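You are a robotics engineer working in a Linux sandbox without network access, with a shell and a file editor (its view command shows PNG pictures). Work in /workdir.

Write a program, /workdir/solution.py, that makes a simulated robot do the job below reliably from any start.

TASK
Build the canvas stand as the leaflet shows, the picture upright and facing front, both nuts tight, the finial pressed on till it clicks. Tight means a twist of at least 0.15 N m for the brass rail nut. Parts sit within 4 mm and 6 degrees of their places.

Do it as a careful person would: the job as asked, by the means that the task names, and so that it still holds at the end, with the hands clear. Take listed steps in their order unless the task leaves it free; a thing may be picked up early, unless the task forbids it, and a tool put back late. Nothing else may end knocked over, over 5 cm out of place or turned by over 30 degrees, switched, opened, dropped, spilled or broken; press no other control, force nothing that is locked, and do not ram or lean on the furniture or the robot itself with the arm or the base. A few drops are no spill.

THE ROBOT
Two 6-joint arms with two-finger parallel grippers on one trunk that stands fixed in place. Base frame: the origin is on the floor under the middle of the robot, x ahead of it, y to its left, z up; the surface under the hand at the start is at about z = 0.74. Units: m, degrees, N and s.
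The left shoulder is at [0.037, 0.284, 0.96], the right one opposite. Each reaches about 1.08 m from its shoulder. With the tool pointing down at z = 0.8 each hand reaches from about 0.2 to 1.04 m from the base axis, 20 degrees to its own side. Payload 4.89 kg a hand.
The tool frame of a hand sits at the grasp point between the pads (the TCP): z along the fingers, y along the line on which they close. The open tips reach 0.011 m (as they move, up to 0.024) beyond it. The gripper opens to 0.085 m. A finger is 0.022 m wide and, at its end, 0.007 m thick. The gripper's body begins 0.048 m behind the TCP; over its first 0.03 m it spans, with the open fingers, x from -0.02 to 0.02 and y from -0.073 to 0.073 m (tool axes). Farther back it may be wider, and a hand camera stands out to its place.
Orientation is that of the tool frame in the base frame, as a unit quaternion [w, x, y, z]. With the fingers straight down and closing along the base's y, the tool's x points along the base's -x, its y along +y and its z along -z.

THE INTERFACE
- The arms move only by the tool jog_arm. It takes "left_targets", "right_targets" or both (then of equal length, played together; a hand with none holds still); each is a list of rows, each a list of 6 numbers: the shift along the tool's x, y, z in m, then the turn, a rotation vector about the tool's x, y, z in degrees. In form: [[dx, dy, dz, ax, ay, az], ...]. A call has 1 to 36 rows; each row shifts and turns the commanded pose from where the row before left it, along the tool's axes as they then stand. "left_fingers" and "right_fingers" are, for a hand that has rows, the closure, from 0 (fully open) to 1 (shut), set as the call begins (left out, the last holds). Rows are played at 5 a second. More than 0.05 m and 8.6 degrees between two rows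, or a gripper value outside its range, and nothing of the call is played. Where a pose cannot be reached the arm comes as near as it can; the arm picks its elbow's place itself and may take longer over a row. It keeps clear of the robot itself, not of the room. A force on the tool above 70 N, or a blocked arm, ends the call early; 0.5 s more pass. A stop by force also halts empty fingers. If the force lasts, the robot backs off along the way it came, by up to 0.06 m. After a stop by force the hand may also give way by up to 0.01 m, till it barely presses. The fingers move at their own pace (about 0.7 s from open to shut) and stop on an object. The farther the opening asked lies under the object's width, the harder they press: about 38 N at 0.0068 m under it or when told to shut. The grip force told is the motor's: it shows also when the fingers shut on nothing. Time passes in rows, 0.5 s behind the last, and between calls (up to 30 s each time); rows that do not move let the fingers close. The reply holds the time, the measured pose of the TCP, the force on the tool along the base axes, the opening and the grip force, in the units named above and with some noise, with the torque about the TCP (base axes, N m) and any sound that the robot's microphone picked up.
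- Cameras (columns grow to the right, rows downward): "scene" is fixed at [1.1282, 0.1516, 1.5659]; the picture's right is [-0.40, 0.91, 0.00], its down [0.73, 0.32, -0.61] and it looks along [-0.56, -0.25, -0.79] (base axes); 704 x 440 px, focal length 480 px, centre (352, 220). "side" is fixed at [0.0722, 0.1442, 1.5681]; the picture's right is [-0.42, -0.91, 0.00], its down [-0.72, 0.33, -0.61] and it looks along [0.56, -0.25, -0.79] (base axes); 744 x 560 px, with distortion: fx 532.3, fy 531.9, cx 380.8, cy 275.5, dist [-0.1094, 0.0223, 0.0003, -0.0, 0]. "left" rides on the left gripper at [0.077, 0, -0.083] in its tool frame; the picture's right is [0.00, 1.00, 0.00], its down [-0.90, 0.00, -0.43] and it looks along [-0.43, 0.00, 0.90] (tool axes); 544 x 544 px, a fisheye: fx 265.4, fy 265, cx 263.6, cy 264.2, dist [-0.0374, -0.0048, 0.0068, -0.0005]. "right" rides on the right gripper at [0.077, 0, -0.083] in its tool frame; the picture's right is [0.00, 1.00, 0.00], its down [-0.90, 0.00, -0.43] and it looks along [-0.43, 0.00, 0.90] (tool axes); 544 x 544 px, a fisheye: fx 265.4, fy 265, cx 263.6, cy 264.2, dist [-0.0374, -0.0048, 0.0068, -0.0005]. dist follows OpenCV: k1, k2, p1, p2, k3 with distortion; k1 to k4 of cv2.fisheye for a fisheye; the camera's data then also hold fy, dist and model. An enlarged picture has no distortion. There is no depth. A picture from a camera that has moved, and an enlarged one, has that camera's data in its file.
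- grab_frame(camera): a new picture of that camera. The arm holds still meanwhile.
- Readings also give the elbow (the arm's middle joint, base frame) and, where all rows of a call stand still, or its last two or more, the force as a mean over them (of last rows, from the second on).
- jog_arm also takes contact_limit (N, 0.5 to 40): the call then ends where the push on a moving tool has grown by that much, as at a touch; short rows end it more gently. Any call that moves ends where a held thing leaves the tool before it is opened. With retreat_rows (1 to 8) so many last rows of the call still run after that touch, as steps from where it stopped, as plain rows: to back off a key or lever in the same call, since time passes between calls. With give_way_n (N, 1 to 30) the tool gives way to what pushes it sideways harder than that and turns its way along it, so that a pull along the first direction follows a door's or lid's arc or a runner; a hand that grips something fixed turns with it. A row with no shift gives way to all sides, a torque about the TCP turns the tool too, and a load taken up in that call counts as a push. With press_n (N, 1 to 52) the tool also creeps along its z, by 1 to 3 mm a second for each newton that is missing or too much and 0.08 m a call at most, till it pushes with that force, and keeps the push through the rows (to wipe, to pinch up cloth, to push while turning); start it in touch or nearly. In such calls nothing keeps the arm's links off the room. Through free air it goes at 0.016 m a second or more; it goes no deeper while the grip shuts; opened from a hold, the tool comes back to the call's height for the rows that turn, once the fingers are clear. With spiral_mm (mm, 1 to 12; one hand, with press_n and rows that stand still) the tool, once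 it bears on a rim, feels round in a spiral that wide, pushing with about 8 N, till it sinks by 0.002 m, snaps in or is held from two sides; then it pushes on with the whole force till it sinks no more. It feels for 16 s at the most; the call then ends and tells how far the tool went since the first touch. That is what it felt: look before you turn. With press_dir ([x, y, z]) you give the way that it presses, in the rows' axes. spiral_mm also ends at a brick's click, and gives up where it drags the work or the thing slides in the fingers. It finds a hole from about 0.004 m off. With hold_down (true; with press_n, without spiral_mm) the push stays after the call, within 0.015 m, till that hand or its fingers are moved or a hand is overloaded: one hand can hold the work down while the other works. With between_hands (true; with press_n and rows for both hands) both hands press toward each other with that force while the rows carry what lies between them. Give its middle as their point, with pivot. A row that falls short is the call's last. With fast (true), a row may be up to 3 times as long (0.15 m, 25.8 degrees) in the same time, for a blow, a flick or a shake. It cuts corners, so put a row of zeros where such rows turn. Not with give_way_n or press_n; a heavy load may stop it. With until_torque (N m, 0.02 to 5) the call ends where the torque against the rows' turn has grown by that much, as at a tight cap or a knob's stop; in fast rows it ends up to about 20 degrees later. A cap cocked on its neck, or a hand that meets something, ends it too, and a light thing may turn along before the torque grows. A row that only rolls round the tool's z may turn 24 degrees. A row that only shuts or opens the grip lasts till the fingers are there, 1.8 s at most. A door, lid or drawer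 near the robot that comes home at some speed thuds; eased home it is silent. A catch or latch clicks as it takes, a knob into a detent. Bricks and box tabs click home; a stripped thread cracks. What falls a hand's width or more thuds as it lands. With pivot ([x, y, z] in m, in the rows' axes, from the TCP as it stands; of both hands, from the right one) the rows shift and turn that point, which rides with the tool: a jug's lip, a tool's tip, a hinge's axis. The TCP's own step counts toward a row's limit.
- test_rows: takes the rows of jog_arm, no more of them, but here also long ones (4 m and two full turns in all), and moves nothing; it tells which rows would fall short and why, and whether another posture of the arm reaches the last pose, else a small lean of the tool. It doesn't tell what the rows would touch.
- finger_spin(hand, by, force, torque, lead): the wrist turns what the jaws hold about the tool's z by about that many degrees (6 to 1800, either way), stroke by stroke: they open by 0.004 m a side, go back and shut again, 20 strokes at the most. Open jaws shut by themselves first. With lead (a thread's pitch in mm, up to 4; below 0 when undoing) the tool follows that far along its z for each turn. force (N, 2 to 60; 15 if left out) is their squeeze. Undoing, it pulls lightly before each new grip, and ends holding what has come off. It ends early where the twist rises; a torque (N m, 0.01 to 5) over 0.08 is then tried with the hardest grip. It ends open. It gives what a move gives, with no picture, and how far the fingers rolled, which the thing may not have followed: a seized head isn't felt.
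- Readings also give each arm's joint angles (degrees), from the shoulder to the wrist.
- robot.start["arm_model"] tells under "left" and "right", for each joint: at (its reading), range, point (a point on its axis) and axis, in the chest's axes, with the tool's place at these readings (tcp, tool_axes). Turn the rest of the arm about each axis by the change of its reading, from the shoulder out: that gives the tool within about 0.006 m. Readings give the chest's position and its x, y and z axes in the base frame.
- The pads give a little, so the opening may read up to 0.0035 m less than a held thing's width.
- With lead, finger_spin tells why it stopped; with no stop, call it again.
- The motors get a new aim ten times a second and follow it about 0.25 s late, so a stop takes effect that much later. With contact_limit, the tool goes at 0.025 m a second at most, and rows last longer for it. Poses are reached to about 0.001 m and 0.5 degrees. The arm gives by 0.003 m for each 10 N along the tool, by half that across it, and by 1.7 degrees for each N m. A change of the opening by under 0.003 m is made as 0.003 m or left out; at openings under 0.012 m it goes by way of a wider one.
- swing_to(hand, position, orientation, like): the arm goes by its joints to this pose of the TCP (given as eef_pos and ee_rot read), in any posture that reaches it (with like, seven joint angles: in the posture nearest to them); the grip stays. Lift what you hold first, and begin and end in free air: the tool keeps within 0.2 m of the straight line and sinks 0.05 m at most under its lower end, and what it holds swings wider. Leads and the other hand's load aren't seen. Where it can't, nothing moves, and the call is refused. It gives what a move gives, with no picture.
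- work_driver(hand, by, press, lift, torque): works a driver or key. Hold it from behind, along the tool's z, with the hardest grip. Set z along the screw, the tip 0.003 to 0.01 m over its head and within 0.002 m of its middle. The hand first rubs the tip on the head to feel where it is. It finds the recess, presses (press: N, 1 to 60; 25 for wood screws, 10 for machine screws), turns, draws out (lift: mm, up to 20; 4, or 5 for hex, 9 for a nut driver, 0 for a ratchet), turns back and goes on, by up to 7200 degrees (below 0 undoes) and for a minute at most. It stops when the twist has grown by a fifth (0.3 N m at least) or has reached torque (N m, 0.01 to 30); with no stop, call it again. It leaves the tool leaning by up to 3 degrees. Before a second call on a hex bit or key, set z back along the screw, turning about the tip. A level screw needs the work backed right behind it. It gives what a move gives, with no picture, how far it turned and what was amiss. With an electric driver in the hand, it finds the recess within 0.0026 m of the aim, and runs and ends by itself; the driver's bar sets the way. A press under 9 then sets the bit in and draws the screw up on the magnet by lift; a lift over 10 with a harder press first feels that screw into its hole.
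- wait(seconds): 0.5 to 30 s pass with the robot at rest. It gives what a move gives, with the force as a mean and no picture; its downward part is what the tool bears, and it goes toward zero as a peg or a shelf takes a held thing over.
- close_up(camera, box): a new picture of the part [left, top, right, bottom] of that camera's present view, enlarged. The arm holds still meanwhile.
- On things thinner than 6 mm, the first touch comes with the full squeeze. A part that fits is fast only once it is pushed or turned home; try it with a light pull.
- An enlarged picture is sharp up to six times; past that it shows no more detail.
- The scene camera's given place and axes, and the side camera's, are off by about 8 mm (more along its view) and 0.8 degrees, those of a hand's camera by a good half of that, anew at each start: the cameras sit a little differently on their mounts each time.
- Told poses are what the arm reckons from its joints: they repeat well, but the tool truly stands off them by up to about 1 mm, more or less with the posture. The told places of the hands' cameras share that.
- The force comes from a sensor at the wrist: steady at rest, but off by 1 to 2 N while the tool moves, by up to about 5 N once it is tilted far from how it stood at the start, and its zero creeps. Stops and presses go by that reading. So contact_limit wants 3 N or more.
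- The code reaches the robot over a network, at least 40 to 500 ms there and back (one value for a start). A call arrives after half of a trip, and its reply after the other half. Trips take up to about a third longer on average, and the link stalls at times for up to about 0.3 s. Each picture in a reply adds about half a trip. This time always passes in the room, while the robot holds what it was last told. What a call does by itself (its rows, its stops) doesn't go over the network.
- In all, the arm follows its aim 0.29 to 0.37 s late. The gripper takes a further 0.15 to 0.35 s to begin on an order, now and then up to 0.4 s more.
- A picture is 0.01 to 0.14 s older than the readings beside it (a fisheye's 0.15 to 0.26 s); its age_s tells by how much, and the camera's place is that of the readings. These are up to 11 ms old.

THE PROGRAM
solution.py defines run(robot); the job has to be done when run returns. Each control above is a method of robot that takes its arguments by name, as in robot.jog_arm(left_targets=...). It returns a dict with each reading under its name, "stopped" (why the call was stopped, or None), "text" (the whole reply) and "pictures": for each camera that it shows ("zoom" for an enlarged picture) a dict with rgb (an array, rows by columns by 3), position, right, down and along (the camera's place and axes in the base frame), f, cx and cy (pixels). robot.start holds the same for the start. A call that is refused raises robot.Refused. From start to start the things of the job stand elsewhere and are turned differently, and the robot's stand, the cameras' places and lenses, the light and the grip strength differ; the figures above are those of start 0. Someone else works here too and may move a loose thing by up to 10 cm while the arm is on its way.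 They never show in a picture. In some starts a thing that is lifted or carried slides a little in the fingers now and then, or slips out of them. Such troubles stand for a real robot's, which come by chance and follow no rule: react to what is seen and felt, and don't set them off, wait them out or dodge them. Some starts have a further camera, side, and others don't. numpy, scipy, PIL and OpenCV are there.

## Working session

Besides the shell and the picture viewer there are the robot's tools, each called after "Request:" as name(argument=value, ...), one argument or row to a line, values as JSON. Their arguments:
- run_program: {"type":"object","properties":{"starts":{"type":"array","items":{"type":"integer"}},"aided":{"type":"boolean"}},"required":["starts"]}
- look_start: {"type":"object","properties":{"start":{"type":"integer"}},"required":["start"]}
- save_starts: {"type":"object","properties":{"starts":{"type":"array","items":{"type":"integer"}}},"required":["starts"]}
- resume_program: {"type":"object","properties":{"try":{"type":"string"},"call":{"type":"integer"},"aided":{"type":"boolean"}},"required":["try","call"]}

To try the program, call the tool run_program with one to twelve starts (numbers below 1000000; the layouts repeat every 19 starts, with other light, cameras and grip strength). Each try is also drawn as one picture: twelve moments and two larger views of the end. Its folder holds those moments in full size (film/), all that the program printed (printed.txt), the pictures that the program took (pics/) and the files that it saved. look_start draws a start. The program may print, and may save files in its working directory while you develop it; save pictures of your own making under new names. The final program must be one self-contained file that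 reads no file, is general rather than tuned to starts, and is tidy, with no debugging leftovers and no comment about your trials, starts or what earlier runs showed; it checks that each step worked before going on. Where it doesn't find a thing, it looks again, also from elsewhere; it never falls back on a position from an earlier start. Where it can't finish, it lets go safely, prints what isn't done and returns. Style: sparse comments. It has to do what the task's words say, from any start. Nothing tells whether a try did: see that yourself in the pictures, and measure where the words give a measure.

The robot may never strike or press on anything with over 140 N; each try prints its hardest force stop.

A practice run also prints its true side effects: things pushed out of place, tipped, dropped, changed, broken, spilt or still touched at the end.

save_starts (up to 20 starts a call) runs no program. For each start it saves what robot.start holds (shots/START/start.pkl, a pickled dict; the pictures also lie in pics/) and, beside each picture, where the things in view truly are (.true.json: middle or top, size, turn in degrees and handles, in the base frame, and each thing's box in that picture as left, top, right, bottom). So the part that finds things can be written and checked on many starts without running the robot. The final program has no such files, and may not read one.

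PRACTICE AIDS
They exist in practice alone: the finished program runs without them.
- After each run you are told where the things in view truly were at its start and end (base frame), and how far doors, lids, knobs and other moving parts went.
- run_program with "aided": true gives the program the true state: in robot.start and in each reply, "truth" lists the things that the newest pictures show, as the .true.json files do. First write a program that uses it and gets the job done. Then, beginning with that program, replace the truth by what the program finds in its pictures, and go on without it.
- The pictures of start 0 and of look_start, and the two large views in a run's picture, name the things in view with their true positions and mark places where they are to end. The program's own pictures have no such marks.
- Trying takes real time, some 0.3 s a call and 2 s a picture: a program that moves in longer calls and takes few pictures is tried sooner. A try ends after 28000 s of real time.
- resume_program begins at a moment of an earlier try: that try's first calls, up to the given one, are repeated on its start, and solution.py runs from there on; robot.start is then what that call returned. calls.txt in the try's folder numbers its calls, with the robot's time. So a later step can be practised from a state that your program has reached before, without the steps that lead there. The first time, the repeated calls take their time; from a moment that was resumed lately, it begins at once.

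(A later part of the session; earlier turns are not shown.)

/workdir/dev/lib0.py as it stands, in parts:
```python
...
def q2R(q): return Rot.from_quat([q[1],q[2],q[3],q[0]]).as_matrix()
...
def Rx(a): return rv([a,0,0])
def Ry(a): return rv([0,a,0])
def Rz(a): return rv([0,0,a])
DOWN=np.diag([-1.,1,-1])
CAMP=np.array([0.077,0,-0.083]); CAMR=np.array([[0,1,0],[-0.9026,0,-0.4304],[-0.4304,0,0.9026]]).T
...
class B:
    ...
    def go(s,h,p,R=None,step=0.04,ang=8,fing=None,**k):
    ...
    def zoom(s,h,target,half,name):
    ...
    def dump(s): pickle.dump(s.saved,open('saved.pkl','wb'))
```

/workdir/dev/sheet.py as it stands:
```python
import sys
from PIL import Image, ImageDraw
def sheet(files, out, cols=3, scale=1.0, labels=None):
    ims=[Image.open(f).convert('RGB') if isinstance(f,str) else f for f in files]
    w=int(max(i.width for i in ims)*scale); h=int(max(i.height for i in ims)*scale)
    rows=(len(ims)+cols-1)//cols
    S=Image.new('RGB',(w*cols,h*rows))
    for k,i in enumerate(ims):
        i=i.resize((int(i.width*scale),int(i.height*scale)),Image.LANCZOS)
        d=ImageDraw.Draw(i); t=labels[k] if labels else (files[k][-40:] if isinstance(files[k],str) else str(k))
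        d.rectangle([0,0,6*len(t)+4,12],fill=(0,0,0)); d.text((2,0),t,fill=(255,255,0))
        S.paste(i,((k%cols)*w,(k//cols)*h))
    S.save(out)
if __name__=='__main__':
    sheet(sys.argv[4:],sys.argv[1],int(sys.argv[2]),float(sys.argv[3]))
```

Request:
run_program(
  starts=[0],
  aided=true,
)

```text
start 0: the program crashed; ended at 7 s after 6 calls; force stops 0; side effects: none; picture: runs/005_start0/film.png
truly, at the start (base frame, m): easel foot middle [0.594, -0.184, 0.767], turned -178.0 degrees; easel upright middle [0.741, -0.134, 0.747], turned 175.0 degrees; ledge peg middle [0.665, -0.021, 0.758], turned 99.0 degrees; easel upright middle [0.795, -0.171, 0.747], turned -176.0 degrees; ledge peg middle [0.49, 0.024, 0.758], turned 22.0 degrees; canvas ledge middle [0.406, -0.16, 0.751], turned -90.0 degrees; easel top rail middle [0.915, -0.095, 0.747], turned 84.0 degrees; easel mast middle [0.839, -0.168, 0.746], turned 180.0 degrees; little sunset canvas middle [0.31, -0.187, 0.838], turned 65.0 degrees; canvas clamp middle [0.299, -0.039, 0.752], turned -119.0 degrees; blue dipper pot middle [0.404, -0.01, 0.765], turned -62.0 degrees; brass rail nut middle [0.626, -0.018, 0.747], turned -102.0 degrees; brass rail nut middle [0.55, -0.034, 0.747], turned 113.0 degrees; mast finial middle [0.47, -0.05, 0.752], turned -63.0 degrees; leaflet middle [0.6, -0.39, 0.873], turned -180.0 degrees; slotted canvas block middle [0.31, -0.187, 0.756], turned -115.0 degrees
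truly, at the end (base frame, m): easel foot middle [0.594, -0.184, 0.767], turned -178.0 degrees; easel upright middle [0.741, -0.134, 0.747], turned 175.0 degrees; ledge peg middle [0.665, -0.021, 0.758], turned 99.0 degrees; easel upright middle [0.795, -0.171, 0.747], turned -176.0 degrees; ledge peg middle [0.49, 0.024, 0.758], turned 22.0 degrees; canvas ledge middle [0.406, -0.16, 0.751], turned -90.0 degrees; easel top rail middle [0.915, -0.095, 0.747], turned 84.0 degrees; easel mast middle [0.839, -0.168, 0.746], turned 180.0 degrees; little sunset canvas middle [0.31, -0.187, 0.838], turned 65.0 degrees; canvas clamp middle [0.299, -0.039, 0.752], turned -119.0 degrees; blue dipper pot middle [0.404, -0.01, 0.765], turned -62.0 degrees; brass rail nut middle [0.626, -0.018, 0.747], turned -102.0 degrees; brass rail nut middle [0.55, -0.034, 0.747], turned 113.0 degrees; mast finial middle [0.47, -0.05, 0.752], turned -63.0 degrees; leaflet middle [0.6, -0.39, 0.873], turned -180.0 degrees; slotted canvas block middle [0.31, -0.187, 0.756], turned -115.0 degrees
go right [ 0.35 -0.5   1.2 ] err [ 0.   0.4 -0.1] [ 0.   -0.23  0.  ] None [-42.0, -29.3, 0.0, 102.8, 73.7, 89.9, -42.0] [-0.2, 0.2, 0.4] 2.2 []
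go left [0.6  0.   1.05] err [-0.2 -0.3  0.2] [ 0.09 -0.09 -0.14] None [23.1, 40.2, 0.0, 46.3, 62.9, 80.4, 21.0] [0.2, 1.0, -0.1] 4.0 []
go left [ 0.6278 -0.184   0.9619] err [-6.2 40.5 18.6] [-0.03 -0.09 -0.11] None [31.4, 68.9, 0.0, 2.8, 49.6, 77.1, 28.8] [0.6, 1.8, 0.2] 5.8 []
go left [ 0.8538 -0.15    0.9419] err [-229.5    7.8   37.5] [-0.22 -0.21  0.05] None [31.2, 69.8, 0.0, 1.1, 49.0, 77.0, 28.7] [0.2, 1.0, -0.1] 7.1 []
Traceback (most recent call last):
  File "solution.py", line 73, in run
    shot('bars_top',[0.82,-0.15,0.75],0.30,0,0,140)
    ~~~~^^^^^^^^^^^^^^^^^^^^^^^^^^^^^^^^^^^^^^^^^^^
  File "solution.py", line 71, in shot
    b.aim('left',t,d,view(yaw,el)); b.zoom('left',t,half,name)
                                    ~~~~~~^^^^^^^^^^^^^^^^^^^^
  File "solution.py", line 57, in zoom
    r=s.call('close_up',camera=h,box=[int(u-half),int(v-half),int(u+half),int(v+half)])
  File "solution.py", line 29, in call
    r=getattr(s.r,name)(**k)
Refused: 559 is not a number from 0 to 544
```

```bash
cd /workdir; d=$(ls -d runs/* | tail -1); echo $d; python3 dev/sheet.py /tmp/a.png 3 1 $d/{foot_top,bars_top,up_a,up_b,rail,nut_top,ledge_top,clamp_top,fin_top}.png;  python3 dev/sheet.py /tmp/b.png 3 1 $d/*_s.png $d/*_s2.png
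```

```text
runs/005_start0Traceback (most recent call last):
  File "/workdir/dev/sheet.py", line 15, in <module>
    sheet(sys.argv[4:],sys.argv[1],int(sys.argv[2]),float(sys.argv[3]))
    ~~~~~^^^^^^^^^^^^^^^^^^^^^^^^^^^^^^^^^^^^^^^^^^^^^^^^^^^^^^^^^^^^^^
  File "/workdir/dev/sheet.py", line 4, in sheet
    ims=[Image.open(f).convert('RGB') if isinstance(f,str) else f for f in files]
         ~~~~~~~~~~^^^
    fp = builtins.open(filename, "rb")
FileNotFoundError: [Errno 2] No such file or directory: 'runs/005_start0/bars_top.png'
Traceback (most recent call last):
  File "/workdir/dev/sheet.py", line 15, in <module>
    sheet(sys.argv[4:],sys.argv[1],int(sys.argv[2]),float(sys.argv[3]))
    ~~~~~^^^^^^^^^^^^^^^^^^^^^^^^^^^^^^^^^^^^^^^^^^^^^^^^^^^^^^^^^^^^^^
  File "/workdir/dev/sheet.py", line 4, in sheet
    ims=[Image.open(f).convert('RGB') if isinstance(f,str) else f for f in files]
         ~~~~~~~~~~^^^
FileNotFoundError: [Errno 2] No such file or directory: 'runs/005_start0/*_s.png'
```

View /tmp/a.png

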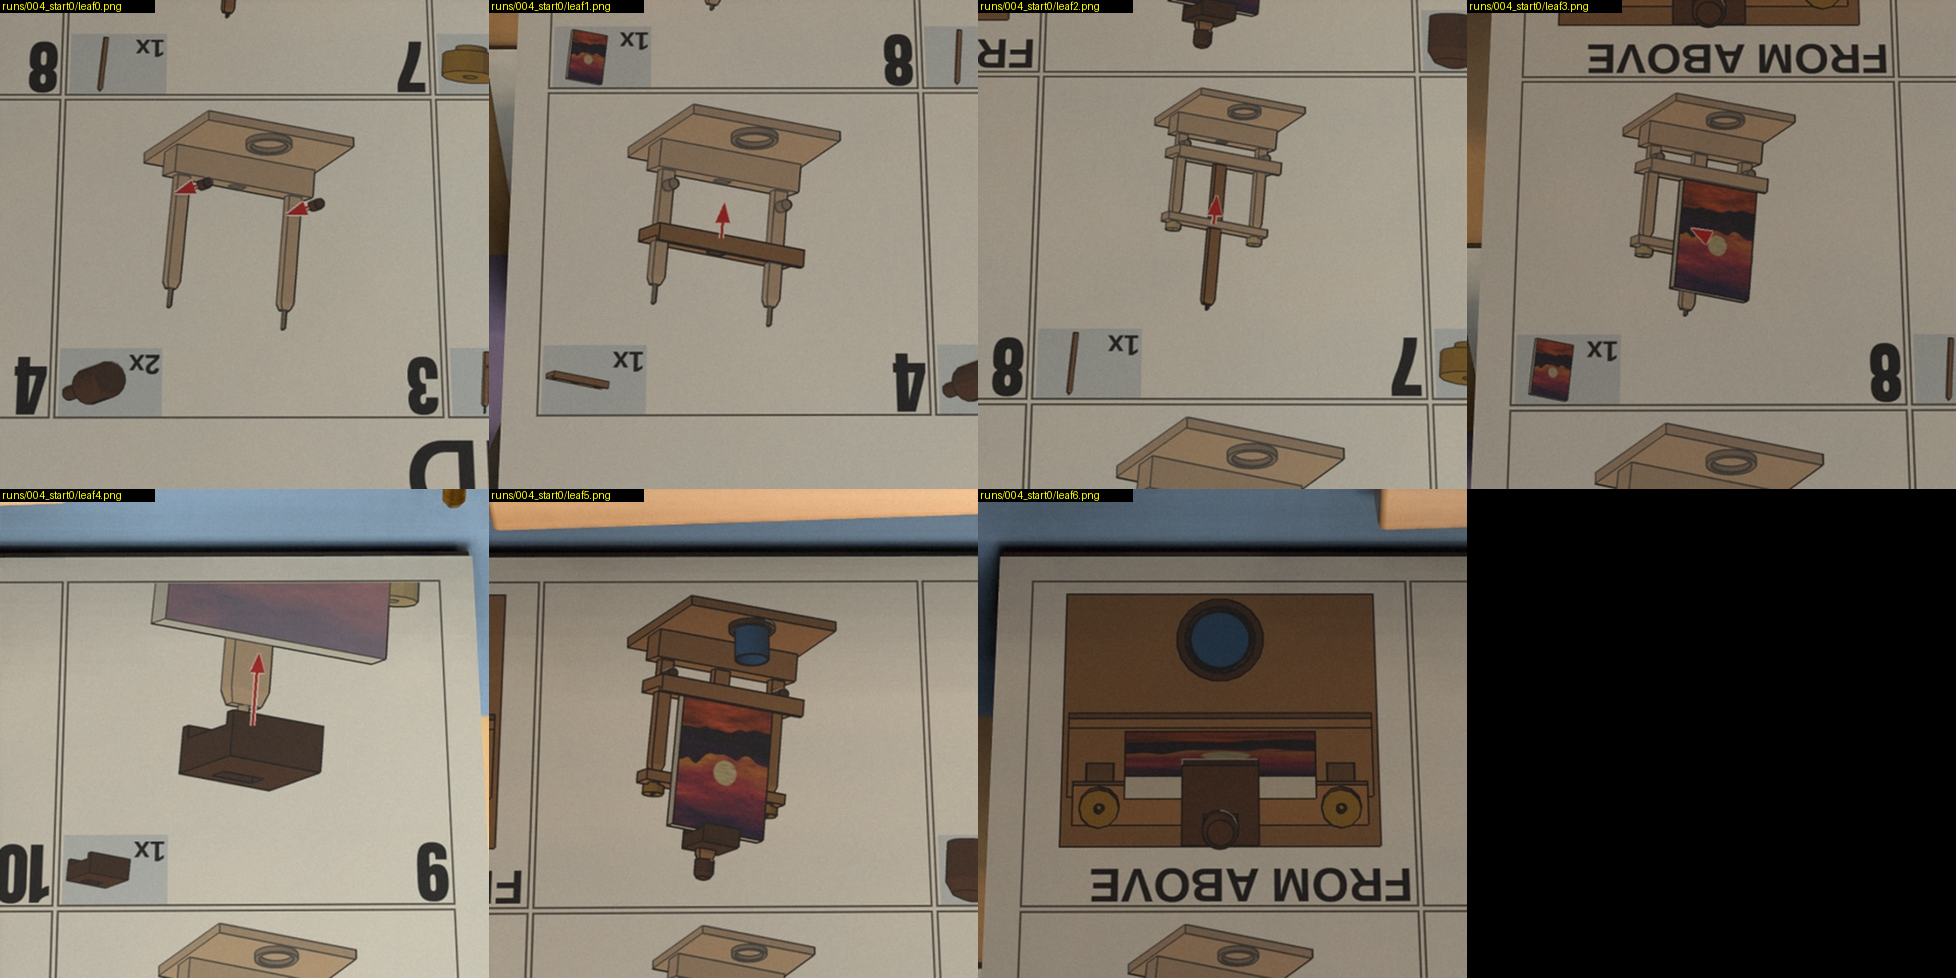

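View /tmp/b.png

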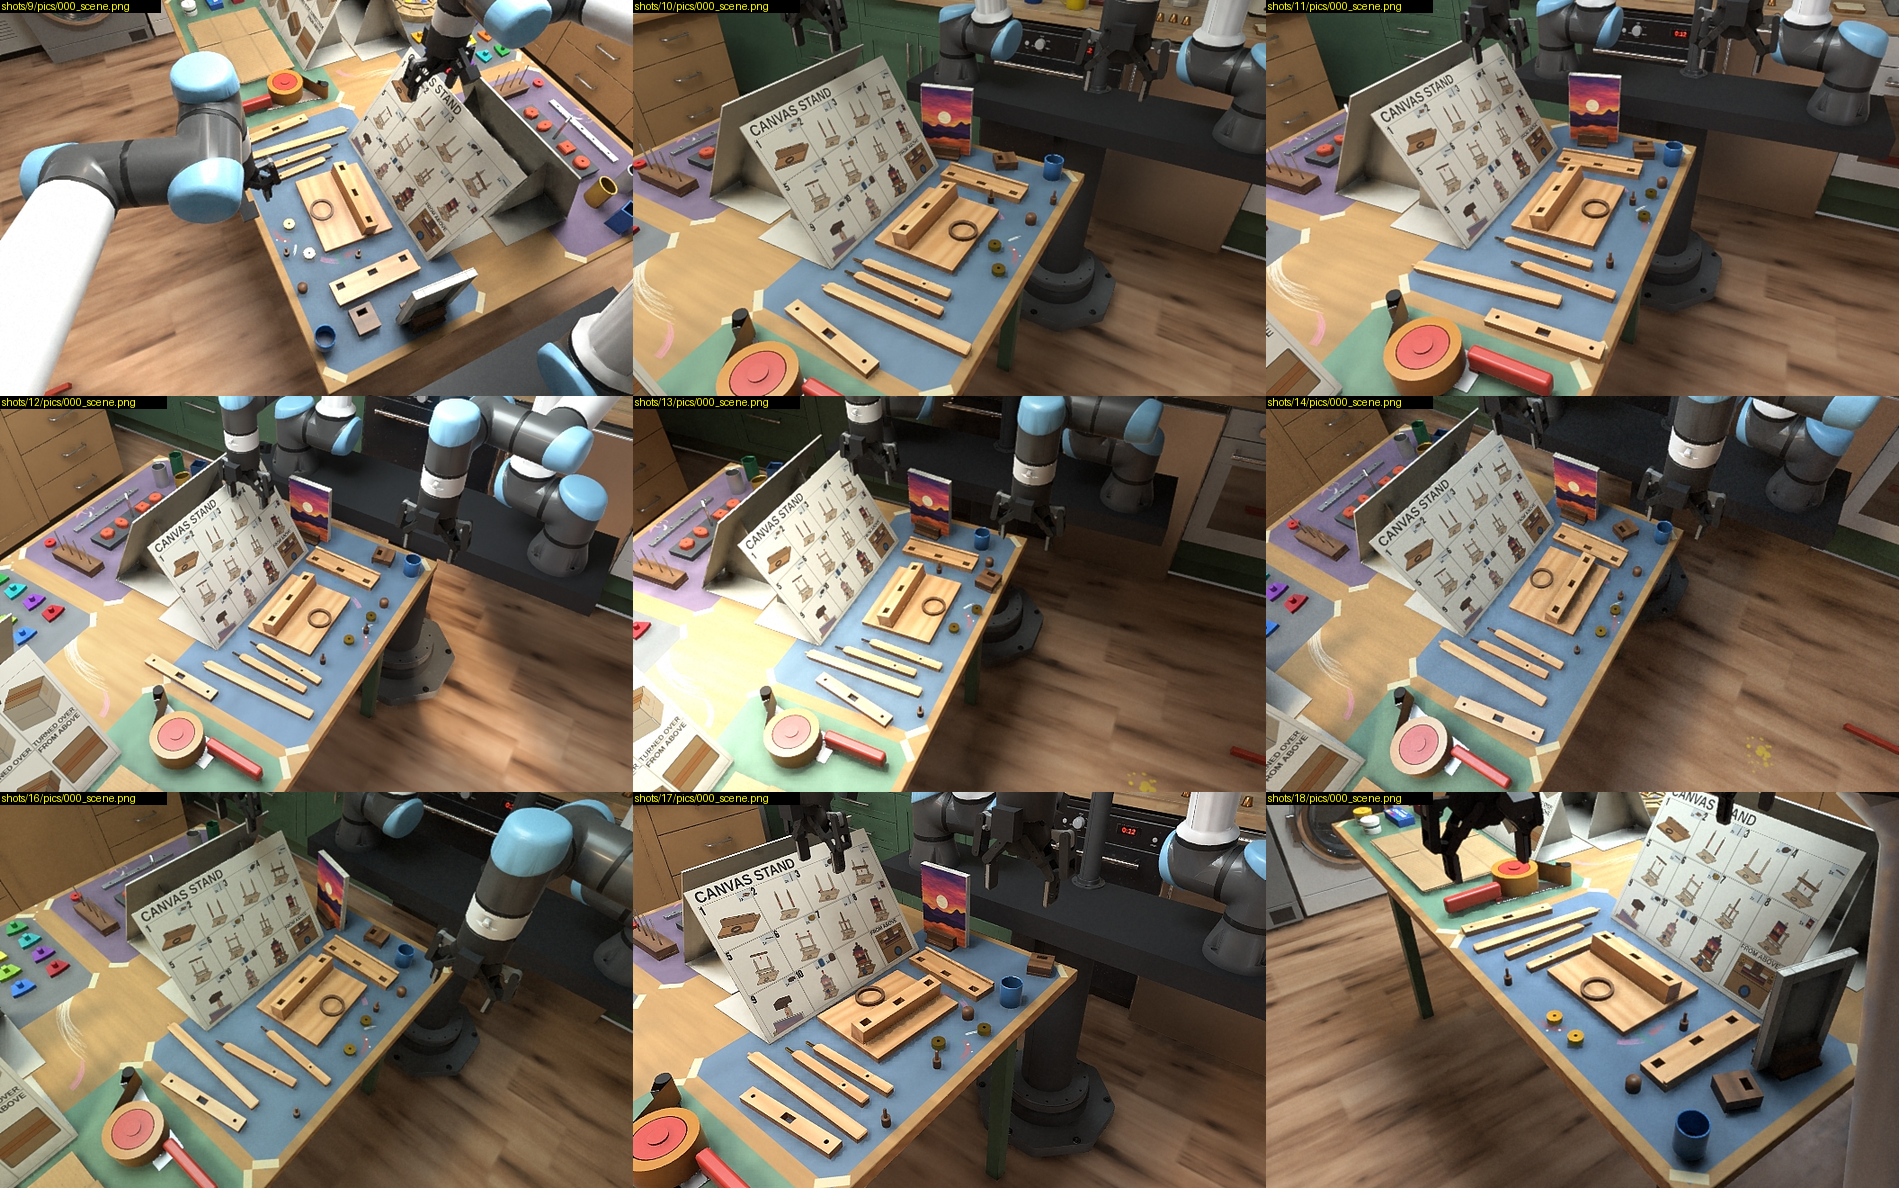

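```bash
cd /workdir; cat > dev/truth.py <<'E'
import json,glob,pickle
def load(s):
    T={}
    for f in glob.glob(f'/workdir/shots/{s}/pics/*.true.json'):
        for t in json.load(open(f))['things']:
            T[(t['name'],tuple(t['centre']))]=t
    return [T[k] for k in sorted(T)]
def start(s): return pickle.load(open(f'/workdir/shots/{s}/start.pkl','rb'))
E
python3 - <<'E'
import sys; sys.path.insert(0,'dev')
import truth, numpy as np
short={'blue dipper pot':'pot','brass rail nut':'nut','canvas clamp':'clamp','canvas ledge':'ledge','easel foot':'foot','easel mast':'mast','easel top rail':'rail','easel upright':'up','leaflet':'leaf','ledge peg':'peg','little sunset canvas':'canv','mast finial':'fin'}
for grp in (['foot','leaf','up','mast','rail'],['ledge','clamp','canv','pot','fin','peg']):
  for s in range(19):
    if s==15: continue
    T=truth.load(s)
    print('%2d'%s,' '.join('%s(%d,%d|%d)'%(g,t['centre'][0]*1000,t['centre'][1]*1000,t['yaw']) for g in grp for t in T if short.get(t['name'])==g))
print({t['name'] for s in range(19) for t in truth.load(s)})
print({(t['name'],tuple(t['size']),t['tilt'],tuple(t['foot_top_z'])) for s in range(19) for t in truth.load(s)})
E
```

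```text
 0 foot(594,-184|-178) leaf(600,-390|-180) up(741,-134|175) up(795,-171|-176) mast(839,-168|180) rail(915,-95|84)
 1 foot(653,-158|175) leaf(605,-589|0) leaf(650,-390|-180) up(800,-155|-180) up(848,-143|178) mast(915,-173|-178) rail(983,-246|81)
 2 foot(542,-127|179) leaf(505,-539|0) leaf(550,-341|-180) up(698,-57|174) up(750,-105|-180) mast(795,-96|-178) rail(876,-51|91)
 3 foot(589,21|-176) leaf(559,-389|0) leaf(600,-191|-180) up(751,46|178) up(795,64|179) mast(852,66|-177) rail(933,116|-88)
 4 foot(532,-162|175) leaf(505,-589|0) leaf(551,-382|179) up(683,-130|-177) up(734,-157|-180) mast(798,-183|178) rail(880,-105|93)
 5 foot(556,-176|178) leaf(505,-589|0) leaf(558,-385|-179) up(693,-161|-180) up(744,-92|-177) mast(805,-256|177) rail(863,-146|87)
 6 foot(650,-20|-180) leaf(605,-439|0) leaf(650,-241|-180) up(811,35|178) up(856,43|-177) mast(905,-23|-179) rail(964,17|-96)
 7 foot(644,-17|-178) leaf(605,-439|0) leaf(646,-228|-179) up(800,-5|-180) up(839,-3|178) mast(897,-4|-176) rail(977,-71|-80)
 8 foot(579,-74|-173) leaf(555,-489|0) leaf(600,-291|-180) up(746,-66|-169) up(800,-55|-180) mast(849,-44|-179) rail(927,-8|-80)
 9 foot(612,-128|177) leaf(555,-539|0) leaf(600,-340|-180) up(761,-70|-177) up(800,-105|-180) mast(848,-114|177) rail(921,-66|-86)
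10 foot(700,-120|-180) leaf(655,-539|0) leaf(699,-337|-179) up(862,-113|-178) up(900,-105|-180) mast(946,-75|-179) rail(1029,-136|-99)
11 foot(664,-110|-178) leaf(605,-539|0) leaf(650,-341|-180) up(813,-107|179) up(865,-43|177) mast(925,-168|-176) rail(986,-18|91)
12 foot(556,-85|-178) leaf(505,-489|0) leaf(550,-291|-180) up(705,-37|176) up(748,-53|180) mast(802,-51|-177) rail(868,-215|90)
13 foot(653,1|-179) leaf(650,-241|-180) up(809,41|178) up(850,-5|-180) mast(891,-17|-180) rail(962,3|-102)
14 foot(629,-12|3) leaf(650,-241|-180) up(812,-5|-180) up(852,-22|-177) mast(900,-40|179) rail(979,42|-82)
16 foot(626,-125|-175) leaf(605,-539|0) leaf(650,-341|-180) up(773,-56|178) up(844,-105|-169) mast(909,-180|179) rail(976,-118|-80)
17 foot(609,-83|-4) leaf(555,-489|0) leaf(600,-291|-180) up(763,-39|-178) up(800,-55|-180) mast(850,-54|180) rail(900,-19|95)
18 foot(663,-15|-178) leaf(605,-439|0) leaf(650,-241|-180) up(800,-5|-180) up(859,9|180) mast(907,3|176) rail(978,41|-97)
 0 ledge(406,-160|-90) clamp(299,-39|-119) canv(310,-187|65) pot(404,-10|-62) fin(470,-50|-63) peg(490,24|22) peg(665,-21|99)
 1 ledge(482,-165|-96) clamp(388,-129|106) canv(363,-256|90) pot(325,8|-80) fin(542,-25|90) peg(384,-59|-115) peg(497,11|74)
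 2 ledge(348,-49|-93) clamp(267,-42|-98) canv(251,-232|119) pot(246,33|-103) fin(441,17|40) peg(644,5|-26) peg(849,-249|70)
 3 ledge(408,55|-92) clamp(312,106|-102) canv(304,-9|76) pot(290,186|-122) fin(495,185|-155) peg(667,203|127) peg(710,150|154)
 4 ledge(346,-141|-84) clamp(220,-119|-84) canv(255,-322|107) pot(237,-30|158) fin(432,-33|98) peg(619,-10|-42) peg(740,-8|-125)
 5 ledge(333,-131|-90) clamp(237,-170|-159) canv(271,-291|90) pot(251,-38|-37) fin(403,-103|100) peg(400,-35|-54) peg(435,4|-97)
 6 ledge(453,-23|-94) clamp(353,9|-174) canv(359,-140|77) pot(351,112|38) fin(478,145|111) peg(698,112|142) peg(740,117|-157)
 7 ledge(455,-10|-90) clamp(367,66|-168) canv(359,-79|101) pot(332,138|93) fin(534,124|-50) peg(447,143|168) peg(483,120|146)
 8 ledge(402,-34|87) clamp(279,-12|169) canv(314,-128|87) pot(294,81|-108) fin(464,80|89) peg(636,123|-19) peg(802,94|56)
 9 ledge(406,-110|-90) clamp(331,-42|-90) canv(293,-168|87) pot(327,54|149) fin(451,52|61) peg(471,-101|-15) peg(546,52|149)
10 ledge(505,-110|-90) clamp(394,-102|-145) canv(414,-262|105) pot(384,21|-106) fin(583,40|74) peg(493,60|-49) peg(559,-66|143)
11 ledge(477,-114|-85) clamp(375,-31|113) canv(360,-174|102) pot(388,48|-86) fin(499,51|-137) peg(593,8|6) peg(795,27|0)
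12 ledge(356,-75|-91) clamp(255,2|-171) canv(274,-231|90) pot(259,90|122) fin(411,82|-4) peg(518,86|-85) peg(656,42|108)
13 ledge(455,-10|-90) clamp(504,149|80) canv(356,-83|83) pot(365,79|-26) fin(431,126|-86) peg(514,12|-106) peg(939,153|-149)
14 ledge(469,-15|-90) clamp(372,47|-120) canv(373,-110|91) pot(344,147|-138) fin(486,136|1) peg(578,132|-75) peg(761,109|-131)
16 ledge(455,-110|-90) clamp(350,-130|-174) canv(369,-282|70) pot(374,-27|167) fin(467,29|-71) peg(550,11|-110) peg(870,43|14)
17 ledge(429,-71|-96) clamp(283,72|109) canv(315,-173|90) pot(425,84|104) fin(518,45|91) peg(662,84|-70) peg(808,103|12)
18 ledge(455,-10|-90) clamp(362,16|156) canv(366,-107|78) pot(341,131|-165) fin(462,126|-154) peg(510,-25|106) peg(789,149|-112)
{'easel top rail', 'little sunset canvas', 'easel mast', 'easel upright', 'ledge peg', 'leaflet', 'canvas ledge', 'easel foot', 'brass rail nut', 'blue dipper pot', 'canvas clamp', 'mast finial', 'slotted canvas block'}
{('slotted canvas block', (0.08, 0.07, 0.032), 0, (0.74, 0.772)), ('brass rail nut', (0.027, 0.027, 0.015), 0, (0.74, 0.755)), ('easel foot', (0.216, 0.18, 0.054), 0, (0.74, 0.794)), ('canvas clamp', (0.052, 0.056, 0.025), 0, (0.74, 0.765)), ('little sunset canvas', (0.13, 0.016, 0.18), 0, (0.748, 0.928)), ('easel mast', (0.022, 0.012, 0.298), 90, (0.74, 0.752)), ('canvas ledge', (0.208, 0.057, 0.023), 0, (0.74, 0.763)), ('ledge peg', (0.015, 0.015, 0.037), 0, (0.74, 0.777)), ('easel top rail', (0.2, 0.028, 0.014), 0, (0.74, 0.754)), ('easel upright', (0.018, 0.014, 0.21), 90, (0.74, 0.754)), ('blue dipper pot', (0.045, 0.045, 0.05), 0, (0.74, 0.79)), ('mast finial', (0.024, 0.024, 0.024), 0, (0.74, 0.764)), ('leaflet', (0.42, 0.193, 0.265), 0, (0.74, 1.005))}
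```

Request:
save_starts(
  starts=[19,20,21,33,34,36,53,72,1000,5003],
)

```text
shots/19: start.pkl, pics/000_scene.true.json, pics/000_right.true.json, pics/000_left.true.json, pics/000_side.true.json
shots/20: start.pkl, pics/000_scene.true.json, pics/000_right.true.json, pics/000_left.true.json, pics/000_side.true.json
shots/21: start.pkl, pics/000_scene.true.json, pics/000_right.true.json, pics/000_left.true.json, pics/000_side.true.json
shots/33: start.pkl, pics/000_scene.true.json, pics/000_right.true.json, pics/000_left.true.json, pics/000_side.true.json
shots/34: start.pkl, pics/000_scene.true.json, pics/000_right.true.json, pics/000_left.true.json, pics/000_side.true.json
shots/36: start.pkl, pics/000_scene.true.json, pics/000_right.true.json, pics/000_left.true.json, pics/000_side.true.json
shots/53: start.pkl, pics/000_scene.true.json, pics/000_right.true.json, pics/000_left.true.json, pics/000_side.true.json
shots/72: start.pkl, pics/000_scene.true.json, pics/000_right.true.json, pics/000_left.true.json, pics/000_side.true.json
shots/1000: start.pkl, pics/000_scene.true.json, pics/000_right.true.json, pics/000_left.true.json, pics/000_side.true.json
shots/5003: start.pkl, pics/000_scene.true.json, pics/000_right.true.json, pics/000_left.true.json, pics/000_side.true.json
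```

```bash
cd /workdir; python3 - <<'E'
import sys; sys.path.insert(0,'dev')
import truth, numpy as np
short={'blue dipper pot':'pot','brass rail nut':'nut','canvas clamp':'clamp','canvas ledge':'ledge','easel foot':'foot','easel mast':'mast','easel top rail':'rail','easel upright':'up','leaflet':'leaf','ledge peg':'peg','little sunset canvas':'canv','mast finial':'fin'}
for grp in (['foot','leaf','up','mast','rail','ledge'],):
  for s in [19, 20, 21, 33, 34, 36, 53, 72, 1000, 5003]:
    T=truth.load(s); d=truth.start(s)
    print('%2d'%s,s%19,' '.join('%s(%d,%d|%d)'%(g,t['centre'][0]*1000,t['centre'][1]*1000,t['yaw']) for g in grp for t in T if short.get(t['name'])==g), list(d['pictures']), d['left_eef_pos'], d['pictures']['scene']['position'])
for s in [0,1,2,17]:
    m=truth.start(s)['arm_model']
    for h in m: print(m[h]['at'],m[h]['point'],m[h]['tcp'])
E
python3 dev/sheet.py /tmp/a.png 3 0.9 shots/{19,20,21,33,34,36,53,72,1000}/pics/000_scene.png
```

```text
19 0 foot(594,-184|-178) leaf(555,-589|0) leaf(600,-390|-180) up(741,-134|175) up(795,-171|-176) mast(839,-168|180) rail(915,-95|84) ledge(406,-160|-90) ['scene', 'right', 'left', 'side'] [0.6085, 0.1904, 1.0066] [1.5105 0.2782 1.631 ]
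20 1 foot(653,-158|175) leaf(605,-589|0) leaf(650,-390|-180) up(800,-155|-180) up(848,-143|178) mast(915,-173|-178) rail(983,-246|81) ledge(482,-165|-96) ['scene', 'right', 'left', 'side'] [0.5576, 0.0575, 1.0418] [1.2929 0.4392 1.8236]
21 2 foot(542,-127|179) leaf(505,-539|0) leaf(550,-341|-180) up(698,-57|174) up(750,-105|-180) mast(795,-96|-178) rail(876,-51|91) ledge(348,-49|-93) ['scene', 'right', 'left', 'side'] [0.6419, 0.183, 1.0417] [1.2674 0.1832 1.3321]
33 14 foot(629,-12|3) leaf(605,-439|0) leaf(650,-241|-180) up(812,-5|-180) up(852,-22|-177) mast(900,-40|179) rail(979,42|-82) ledge(469,-15|-90) ['scene', 'right', 'left', 'side'] [0.6986, 0.3638, 1.0296] [1.1562 0.2599 1.5796]
34 15 foot(560,-132|-178) leaf(505,-539|0) leaf(550,-341|-180) up(708,-98|-180) up(748,-97|-178) mast(804,-97|177) rail(886,-62|-95) ledge(357,-106|-89) ['scene', 'right', 'left', 'side'] [0.6399, 0.1847, 1.0373] [-0.0836  0.1481  1.4536]
36 17 foot(609,-83|-4) leaf(555,-489|0) leaf(600,-290|-180) up(763,-39|-178) up(800,-55|-180) mast(850,-54|-180) rail(900,-18|95) ledge(429,-70|-96) ['scene', 'right', 'left', 'side'] [0.537, 0.1611, 1.096] [1.1609 0.3562 1.4967]
53 15 foot(560,-131|-178) leaf(505,-539|0) leaf(550,-340|-180) up(708,-98|-180) up(748,-97|-178) mast(804,-97|177) rail(886,-61|-95) ledge(357,-106|-89) ['scene', 'right', 'left', 'side'] [0.6856, 0.2678, 0.9893] [1.0479 0.3093 1.5306]
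72 15 foot(560,-132|-178) leaf(505,-539|0) leaf(550,-341|-180) up(708,-98|-180) up(748,-97|-178) mast(804,-97|177) rail(886,-62|-95) ledge(357,-106|-89) ['scene', 'right', 'left', 'side'] [0.6742, 0.2606, 1.0337] [1.1232 0.3125 1.4511]
1000 12 foot(556,-85|-178) leaf(505,-489|0) leaf(550,-291|-180) up(705,-36|176) up(748,-52|180) mast(802,-50|-177) rail(868,-215|90) ledge(356,-75|-91) ['scene', 'right', 'left', 'side'] [0.6081, 0.1687, 0.9967] [1.1189 0.2487 1.5567]
5003 6 foot(650,-20|-180) leaf(605,-439|0) leaf(650,-244|180) up(811,36|178) up(856,43|-177) mast(905,-23|-179) rail(964,17|-96) ledge(453,-22|-94) ['scene', 'right', 'left', 'side'] [0.6439, 0.3409, 1.0928] [1.2638 0.5543 1.7986]
[9.59, 16.09, 0.0, 84.74, 100.88, 90.01, 9.61] [[0.06, 0.42, 0.0], [0.037, 0.2839, 0.0], [0.037, 0.2839, 0.0], [0.175, 0.3935, 0.4084], [0.5546, 0.3293, 0.3347], [0.5334, 0.2041, 0.3347], [0.6321, 0.1874, 0.2348]] [0.6323, 0.1874, 0.0927]
[-10.46, -14.8, 0.0, 125.96, 111.24, 90.01, -10.46] [[0.06, -0.42, 0.0], [0.085, -0.2843, 0.0], [0.085, -0.2843, 0.0], [-0.0455, -0.3934, 0.4109], [0.314, -0.4598, 0.2694], [0.3371, -0.3349, 0.2694], [0.4356, -0.3531, 0.1695]] [0.4357, -0.3531, 0.0275]
[12.05, 12.26, 0.0, 98.15, 110.44, 90.02, 12.12] [[0.06, 0.42, 0.0], [0.0312, 0.285, 0.0], [0.0312, 0.285, 0.0], [0.1468, 0.3943, 0.4153], [0.5061, 0.3176, 0.2786], [0.4796, 0.1934, 0.2786], [0.5775, 0.1725, 0.1787]] [0.5775, 0.1725, 0.0366]
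[-9.0, 12.41, 0.0, 90.69, 103.11, 90.12, -9.03] [[0.06, -0.42, 0.0], [0.0816, -0.2837, 0.0], [0.0816, -0.2837, 0.0], [0.1513, -0.4274, 0.4151], [0.5284, -0.4871, 0.3262], [0.5483, -0.3617, 0.3262], [0.647, -0.3775, 0.2263]] [0.647, -0.3778, 0.0842]
[8.63, 9.01, 0.0, 100.26, 109.34, 90.02, 8.71] [[0.06, 0.42, 0.0], [0.0393, 0.2836, 0.0], [0.0393, 0.2836, 0.0], [0.1248, 0.4031, 0.4198], [0.4906, 0.3476, 0.2903], [0.4716, 0.222, 0.2903], [0.5705, 0.207, 0.1904]] [0.5707, 0.2071, 0.0484]
[-6.92, -6.22, 0.0, 112.31, 106.08, 89.99, -6.95] [[0.06, -0.42, 0.0], [0.0766, -0.283, 0.0], [0.0766, -0.283, 0.0], [0.0151, -0.4075, 0.4225], [0.389, -0.4529, 0.3139], [0.4043, -0.3268, 0.3139], [0.5036, -0.3389, 0.2139]] [0.5036, -0.3388, 0.0719]
[11.75, 9.86, 0.0, 89.18, 99.0, 90.0, 11.75] [[0.06, 0.42, 0.0], [0.0319, 0.2849, 0.0], [0.0319, 0.2849, 0.0], [0.1298, 0.3983, 0.4187], [0.5088, 0.3195, 0.3572], [0.4829, 0.1951, 0.3572], [0.5808, 0.1748, 0.2571]] [0.5807, 0.1748, 0.1151]
[8.07, 14.3, 0.0, 89.33, 103.6, 90.02, 8.11] [[0.06, -0.42, 0.0], [0.0406, -0.2834, 0.0], [0.0406, -0.2834, 0.0], [0.163, -0.3983, 0.4118], [0.5401, -0.3448, 0.3194], [0.5223, -0.2191, 0.3194], [0.6213, -0.2051, 0.2194]] [0.6212, -0.2051, 0.0773]
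```

View /tmp/a.png

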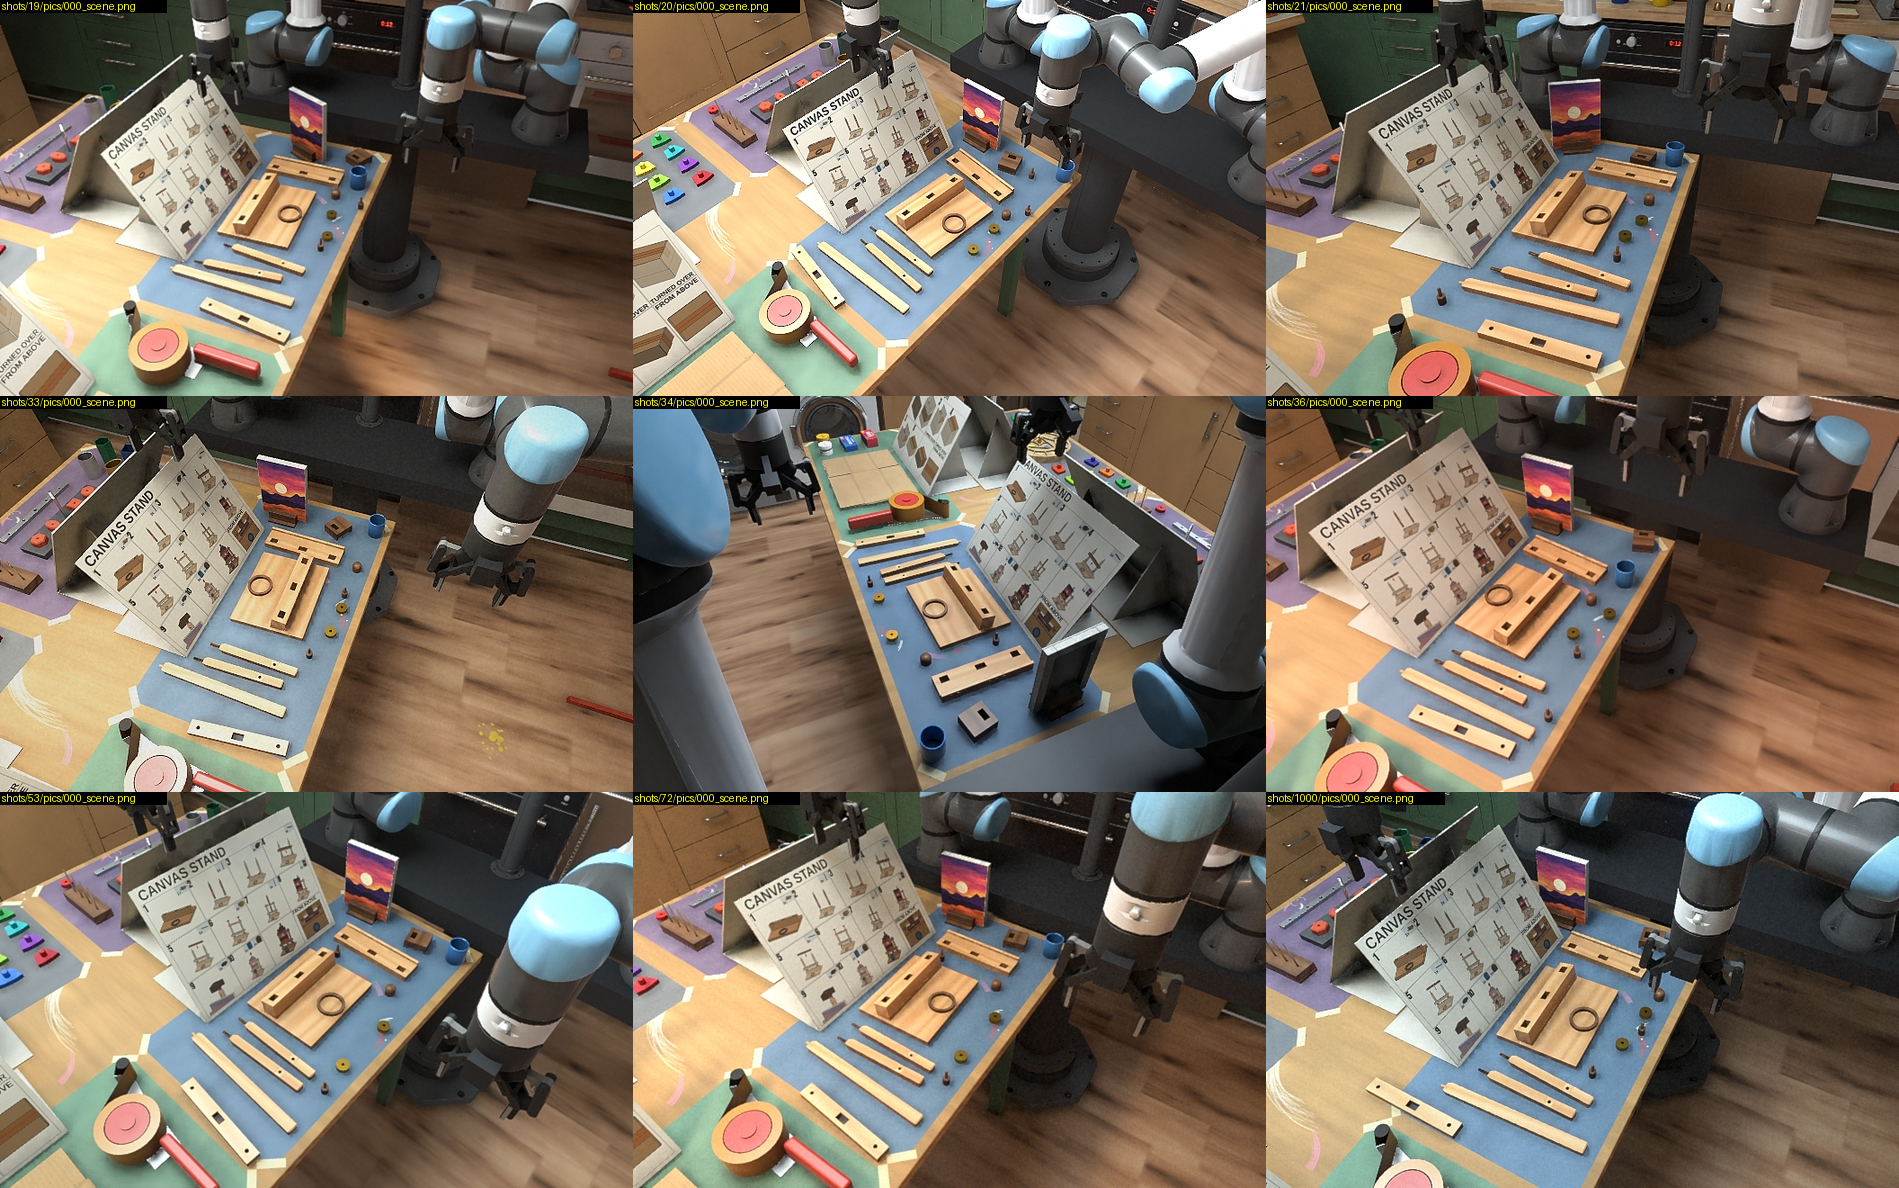

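```bash
cd /workdir; cat >> dev/lib0.py <<'E'
LIM=np.array([[-170,170],[-95,112],[2,164],[-66,273],[-170,170],[-175,175]],float)
SG={'left':1,'right':-1}
def fk(h,q):
    s=SG[h]; psi=-s*q[0]; Z=Rz(psi); b=np.array([0.06,s*0.42,0.96]); n=Z[:,1]
    el=b+Z@Ry(q[1])@[0,0,0.425]; w1=el+Z@Ry(q[1]+q[2])@[0,0,0.392]
    F=Z@Ry(q[1]+q[2]-q[3]); W=w1-s*0.134*n+0.1*F[:,0]
    R=F@Rx(s*(q[4]-90))@Rz(s*q[5])@DOWN
    return W+0.242*R[:,2],R
def ik(h,p,R):
    s=SG[h]; b=np.array([0.06,s*0.42,0.96]); W=p-0.242*R[:,2]-b
    r=np.hypot(W[0],W[1]); out=[]
    if r<0.14: return out
    psi=np.degrees(np.arctan2(W[1],W[0])+np.arcsin(s*0.134/r)); Z=Rz(psi)
    a=Rot.from_matrix(Z.T@R@DOWN).as_euler('YXZ',degrees=True)
    for phi,al,ga in (a,(a[0]+180,180-a[1],a[2]+180)):
        w=Z.T@W-0.1*Ry(phi)[:,0]; c=(w[0]**2+w[2]**2-0.425**2-0.392**2)/(2*0.425*0.392)
        if abs(c)>1: continue
        e=np.arccos(c); q2=np.degrees(np.arctan2(w[0],w[2])-np.arctan2(0.392*np.sin(e),0.425+0.392*np.cos(e))); e=np.degrees(e)
        wrap=lambda x,m:(x-m+180)%360-180+m
        q=np.array([-s*psi,q2,e,wrap(q2+e-phi,103),wrap(s*al+90,0),wrap(s*ga,0)])
        if np.all(q>=LIM[:,0]) and np.all(q<=LIM[:,1]): out.append(q)
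    return out
def joints(r,h): return np.delete(np.array(r[h+'_joint angles']),2)
E
python3 - <<'E'
import sys; sys.path.insert(0,'dev')
import truth, numpy as np
from lib0 import *
for s in [0,1,2,17]:
    d=truth.start(s)
    for h in SG:
        q=np.delete(d['arm_model'][h]['at'],2); p,R=fk(h,q)
        print(np.round((p-d[h+'_eef_pos'])*1000,1),np.round(Rot.from_matrix(R@q2R(d[h+'_ee_rot']).T).as_rotvec(degrees=True),2),np.round(ik(h,p,R),1))
print(fk('left',[41.2, 41.7, 40.3, 95.4, 75.0, -47.0]), ik('left',np.array([0.45,-0.1854,0.9697]),Rz(-90)@Ry(-20)@DOWN))
E
cat dev/lib0.py > solution.py; cat >> solution.py <<'E'
def run(robot):
    b=B(robot)
    T={}
    for t in robot.start['truth']: T.setdefault(t['name'].split()[-1],[]).append(np.array(t['centre']))
    r=b.go('right',[0.35,-0.55,1.2],DOWN)
    def view(yaw,el): return Rz(yaw)@Ry(25.5-el)@DOWN
    b.go('left',[0.55,0.15,1.05],DOWN)
    def shot(name,t,d,yaw,el,half):
        t=np.array(t)
        for e in range(el,el+40,5):
            R=view(yaw,e); p=t-(R@CAMR)[:,2]*d-R@CAMP
            q=ik('left',p,R)
            if q and q[0][2]>15: break
        else: print('no',name); return
        b.go('left',p,R); b.zoom('left',t,half,name)
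    shot('foot_top',T['foot'][0],0.30,0,0,110)
    shot('foot_top2',T['foot'][0]+[0.083,-0.04,0.027],0.17,0,0,60)
    shot('foot_top3',T['foot'][0]+[0,-0.04,0.027],0.17,-90,0,60)
    shot('bars_top',T['upright'][1],0.30,0,0,140)
    shot('up_a',T['upright'][0]+[0.02,0.06,0],0.2,0,0,70)
    shot('up_b',T['upright'][0]+[0.07,-0.1,0],0.22,0,0,80)
    shot('rail',T['rail'][0],0.24,0,20,120)
    shot('nut_top',T['nut'][0]+[0.02,0,0],0.17,0,0,55)
    shot('ledge_top',T['ledge'][0],0.34,0,0,90)
    shot('clamp_top',T['clamp'][0],0.2,0,0,55)
    shot('fin_top',T['finial'][0],0.2,0,0,50)
    b.go('left',[0.5,0.25,1.0],view(-90,30))
    shot('clamp_s',T['clamp'][0],0.24,-100,62,50)
    shot('ledge_s',T['ledge'][0]+[0,0.08,0],0.3,-90,60,46)
    shot('fin_s',T['finial'][0]+[0.03,0,0],0.22,-90,68,60)
    shot('nut_s',T['nut'][0]+[0.025,0,0],0.19,-90,70,55)
    shot('foot_s',T['foot'][0],0.3,-90,50,110)
    shot('canvas_s',T['canvas'][0],0.38,-130,50,90)
    shot('bars_s',T['upright'][1]+[0,0.1,0],0.2,-90,55,90)
    b.go('left',[0.55,0.1,1.05],view(-45,20))
    shot('foot_s2',T['foot'][0]+[-0.1,-0.03,0],0.3,0,35,60)
    shot('up_s2',T['upright'][0]+[0.07,-0.1,0],0.25,-30,40,70)
    b.dump()
E
```

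```text
[ 0.2 -0.1  0.1] [0.   0.06 0.02] [[   9.6   16.1   84.7  100.9   90.     9.6]
 [   9.6   47.6   35.3  263.   -90.  -170.4]]
[-0.1 -0.1  0. ] [-0.02  0.04 -0.  ] [[-10.5 -14.8 126.  111.2  90.  -10.5]]
[ 0.1 -0.2 -0. ] [ 0.01 -0.03 -0.04] [[ 12.1  12.3  98.2 110.4  90.   12.1]]
[ 0.  -0.2  0. ] [-0.01  0.01 -0.08] [[ -9.   12.4  90.7 103.1  90.1  -9. ]
 [ -9.   41.4  47.5 268.9 -90.1 171. ]]
[ 0.  -0.1  0.1] [ 0.01  0.04 -0.03] [[  8.6   9.  100.3 109.3  90.    8.7]]
[ 0.1 -0.  -0.1] [0.01 0.01 0.03] [[ -6.9  -6.2 112.3 106.1  90.   -6.9]]
[ 0.1  0.  -0.1] [0.01 0.04 0.  ] [[  11.8    9.9   89.2   99.    90.    11.8]
 [  11.8   39.3   46.7  265.9  -90.  -168.2]]
[ 0.1 -0.1  0.1] [-0.02  0.03 -0.04] [[   8.1   14.3   89.3  103.6   90.     8.1]
 [   8.1   43.8   44.4  268.1  -90.  -171.9]]
(array([ 0.54923322, -0.26962878,  1.12766157]), array([[-8.49233925e-04,  9.99997533e-01, -2.05233275e-03],
       [ 9.39631580e-01,  9.56840427e-05, -3.42187790e-01],
       [-3.42186750e-01, -2.21903414e-03, -9.39629344e-01]])) [array([ 41.41075253,  26.07579718,  89.30780186, 128.91990631,
        75.13688364, -46.81548914])]
```

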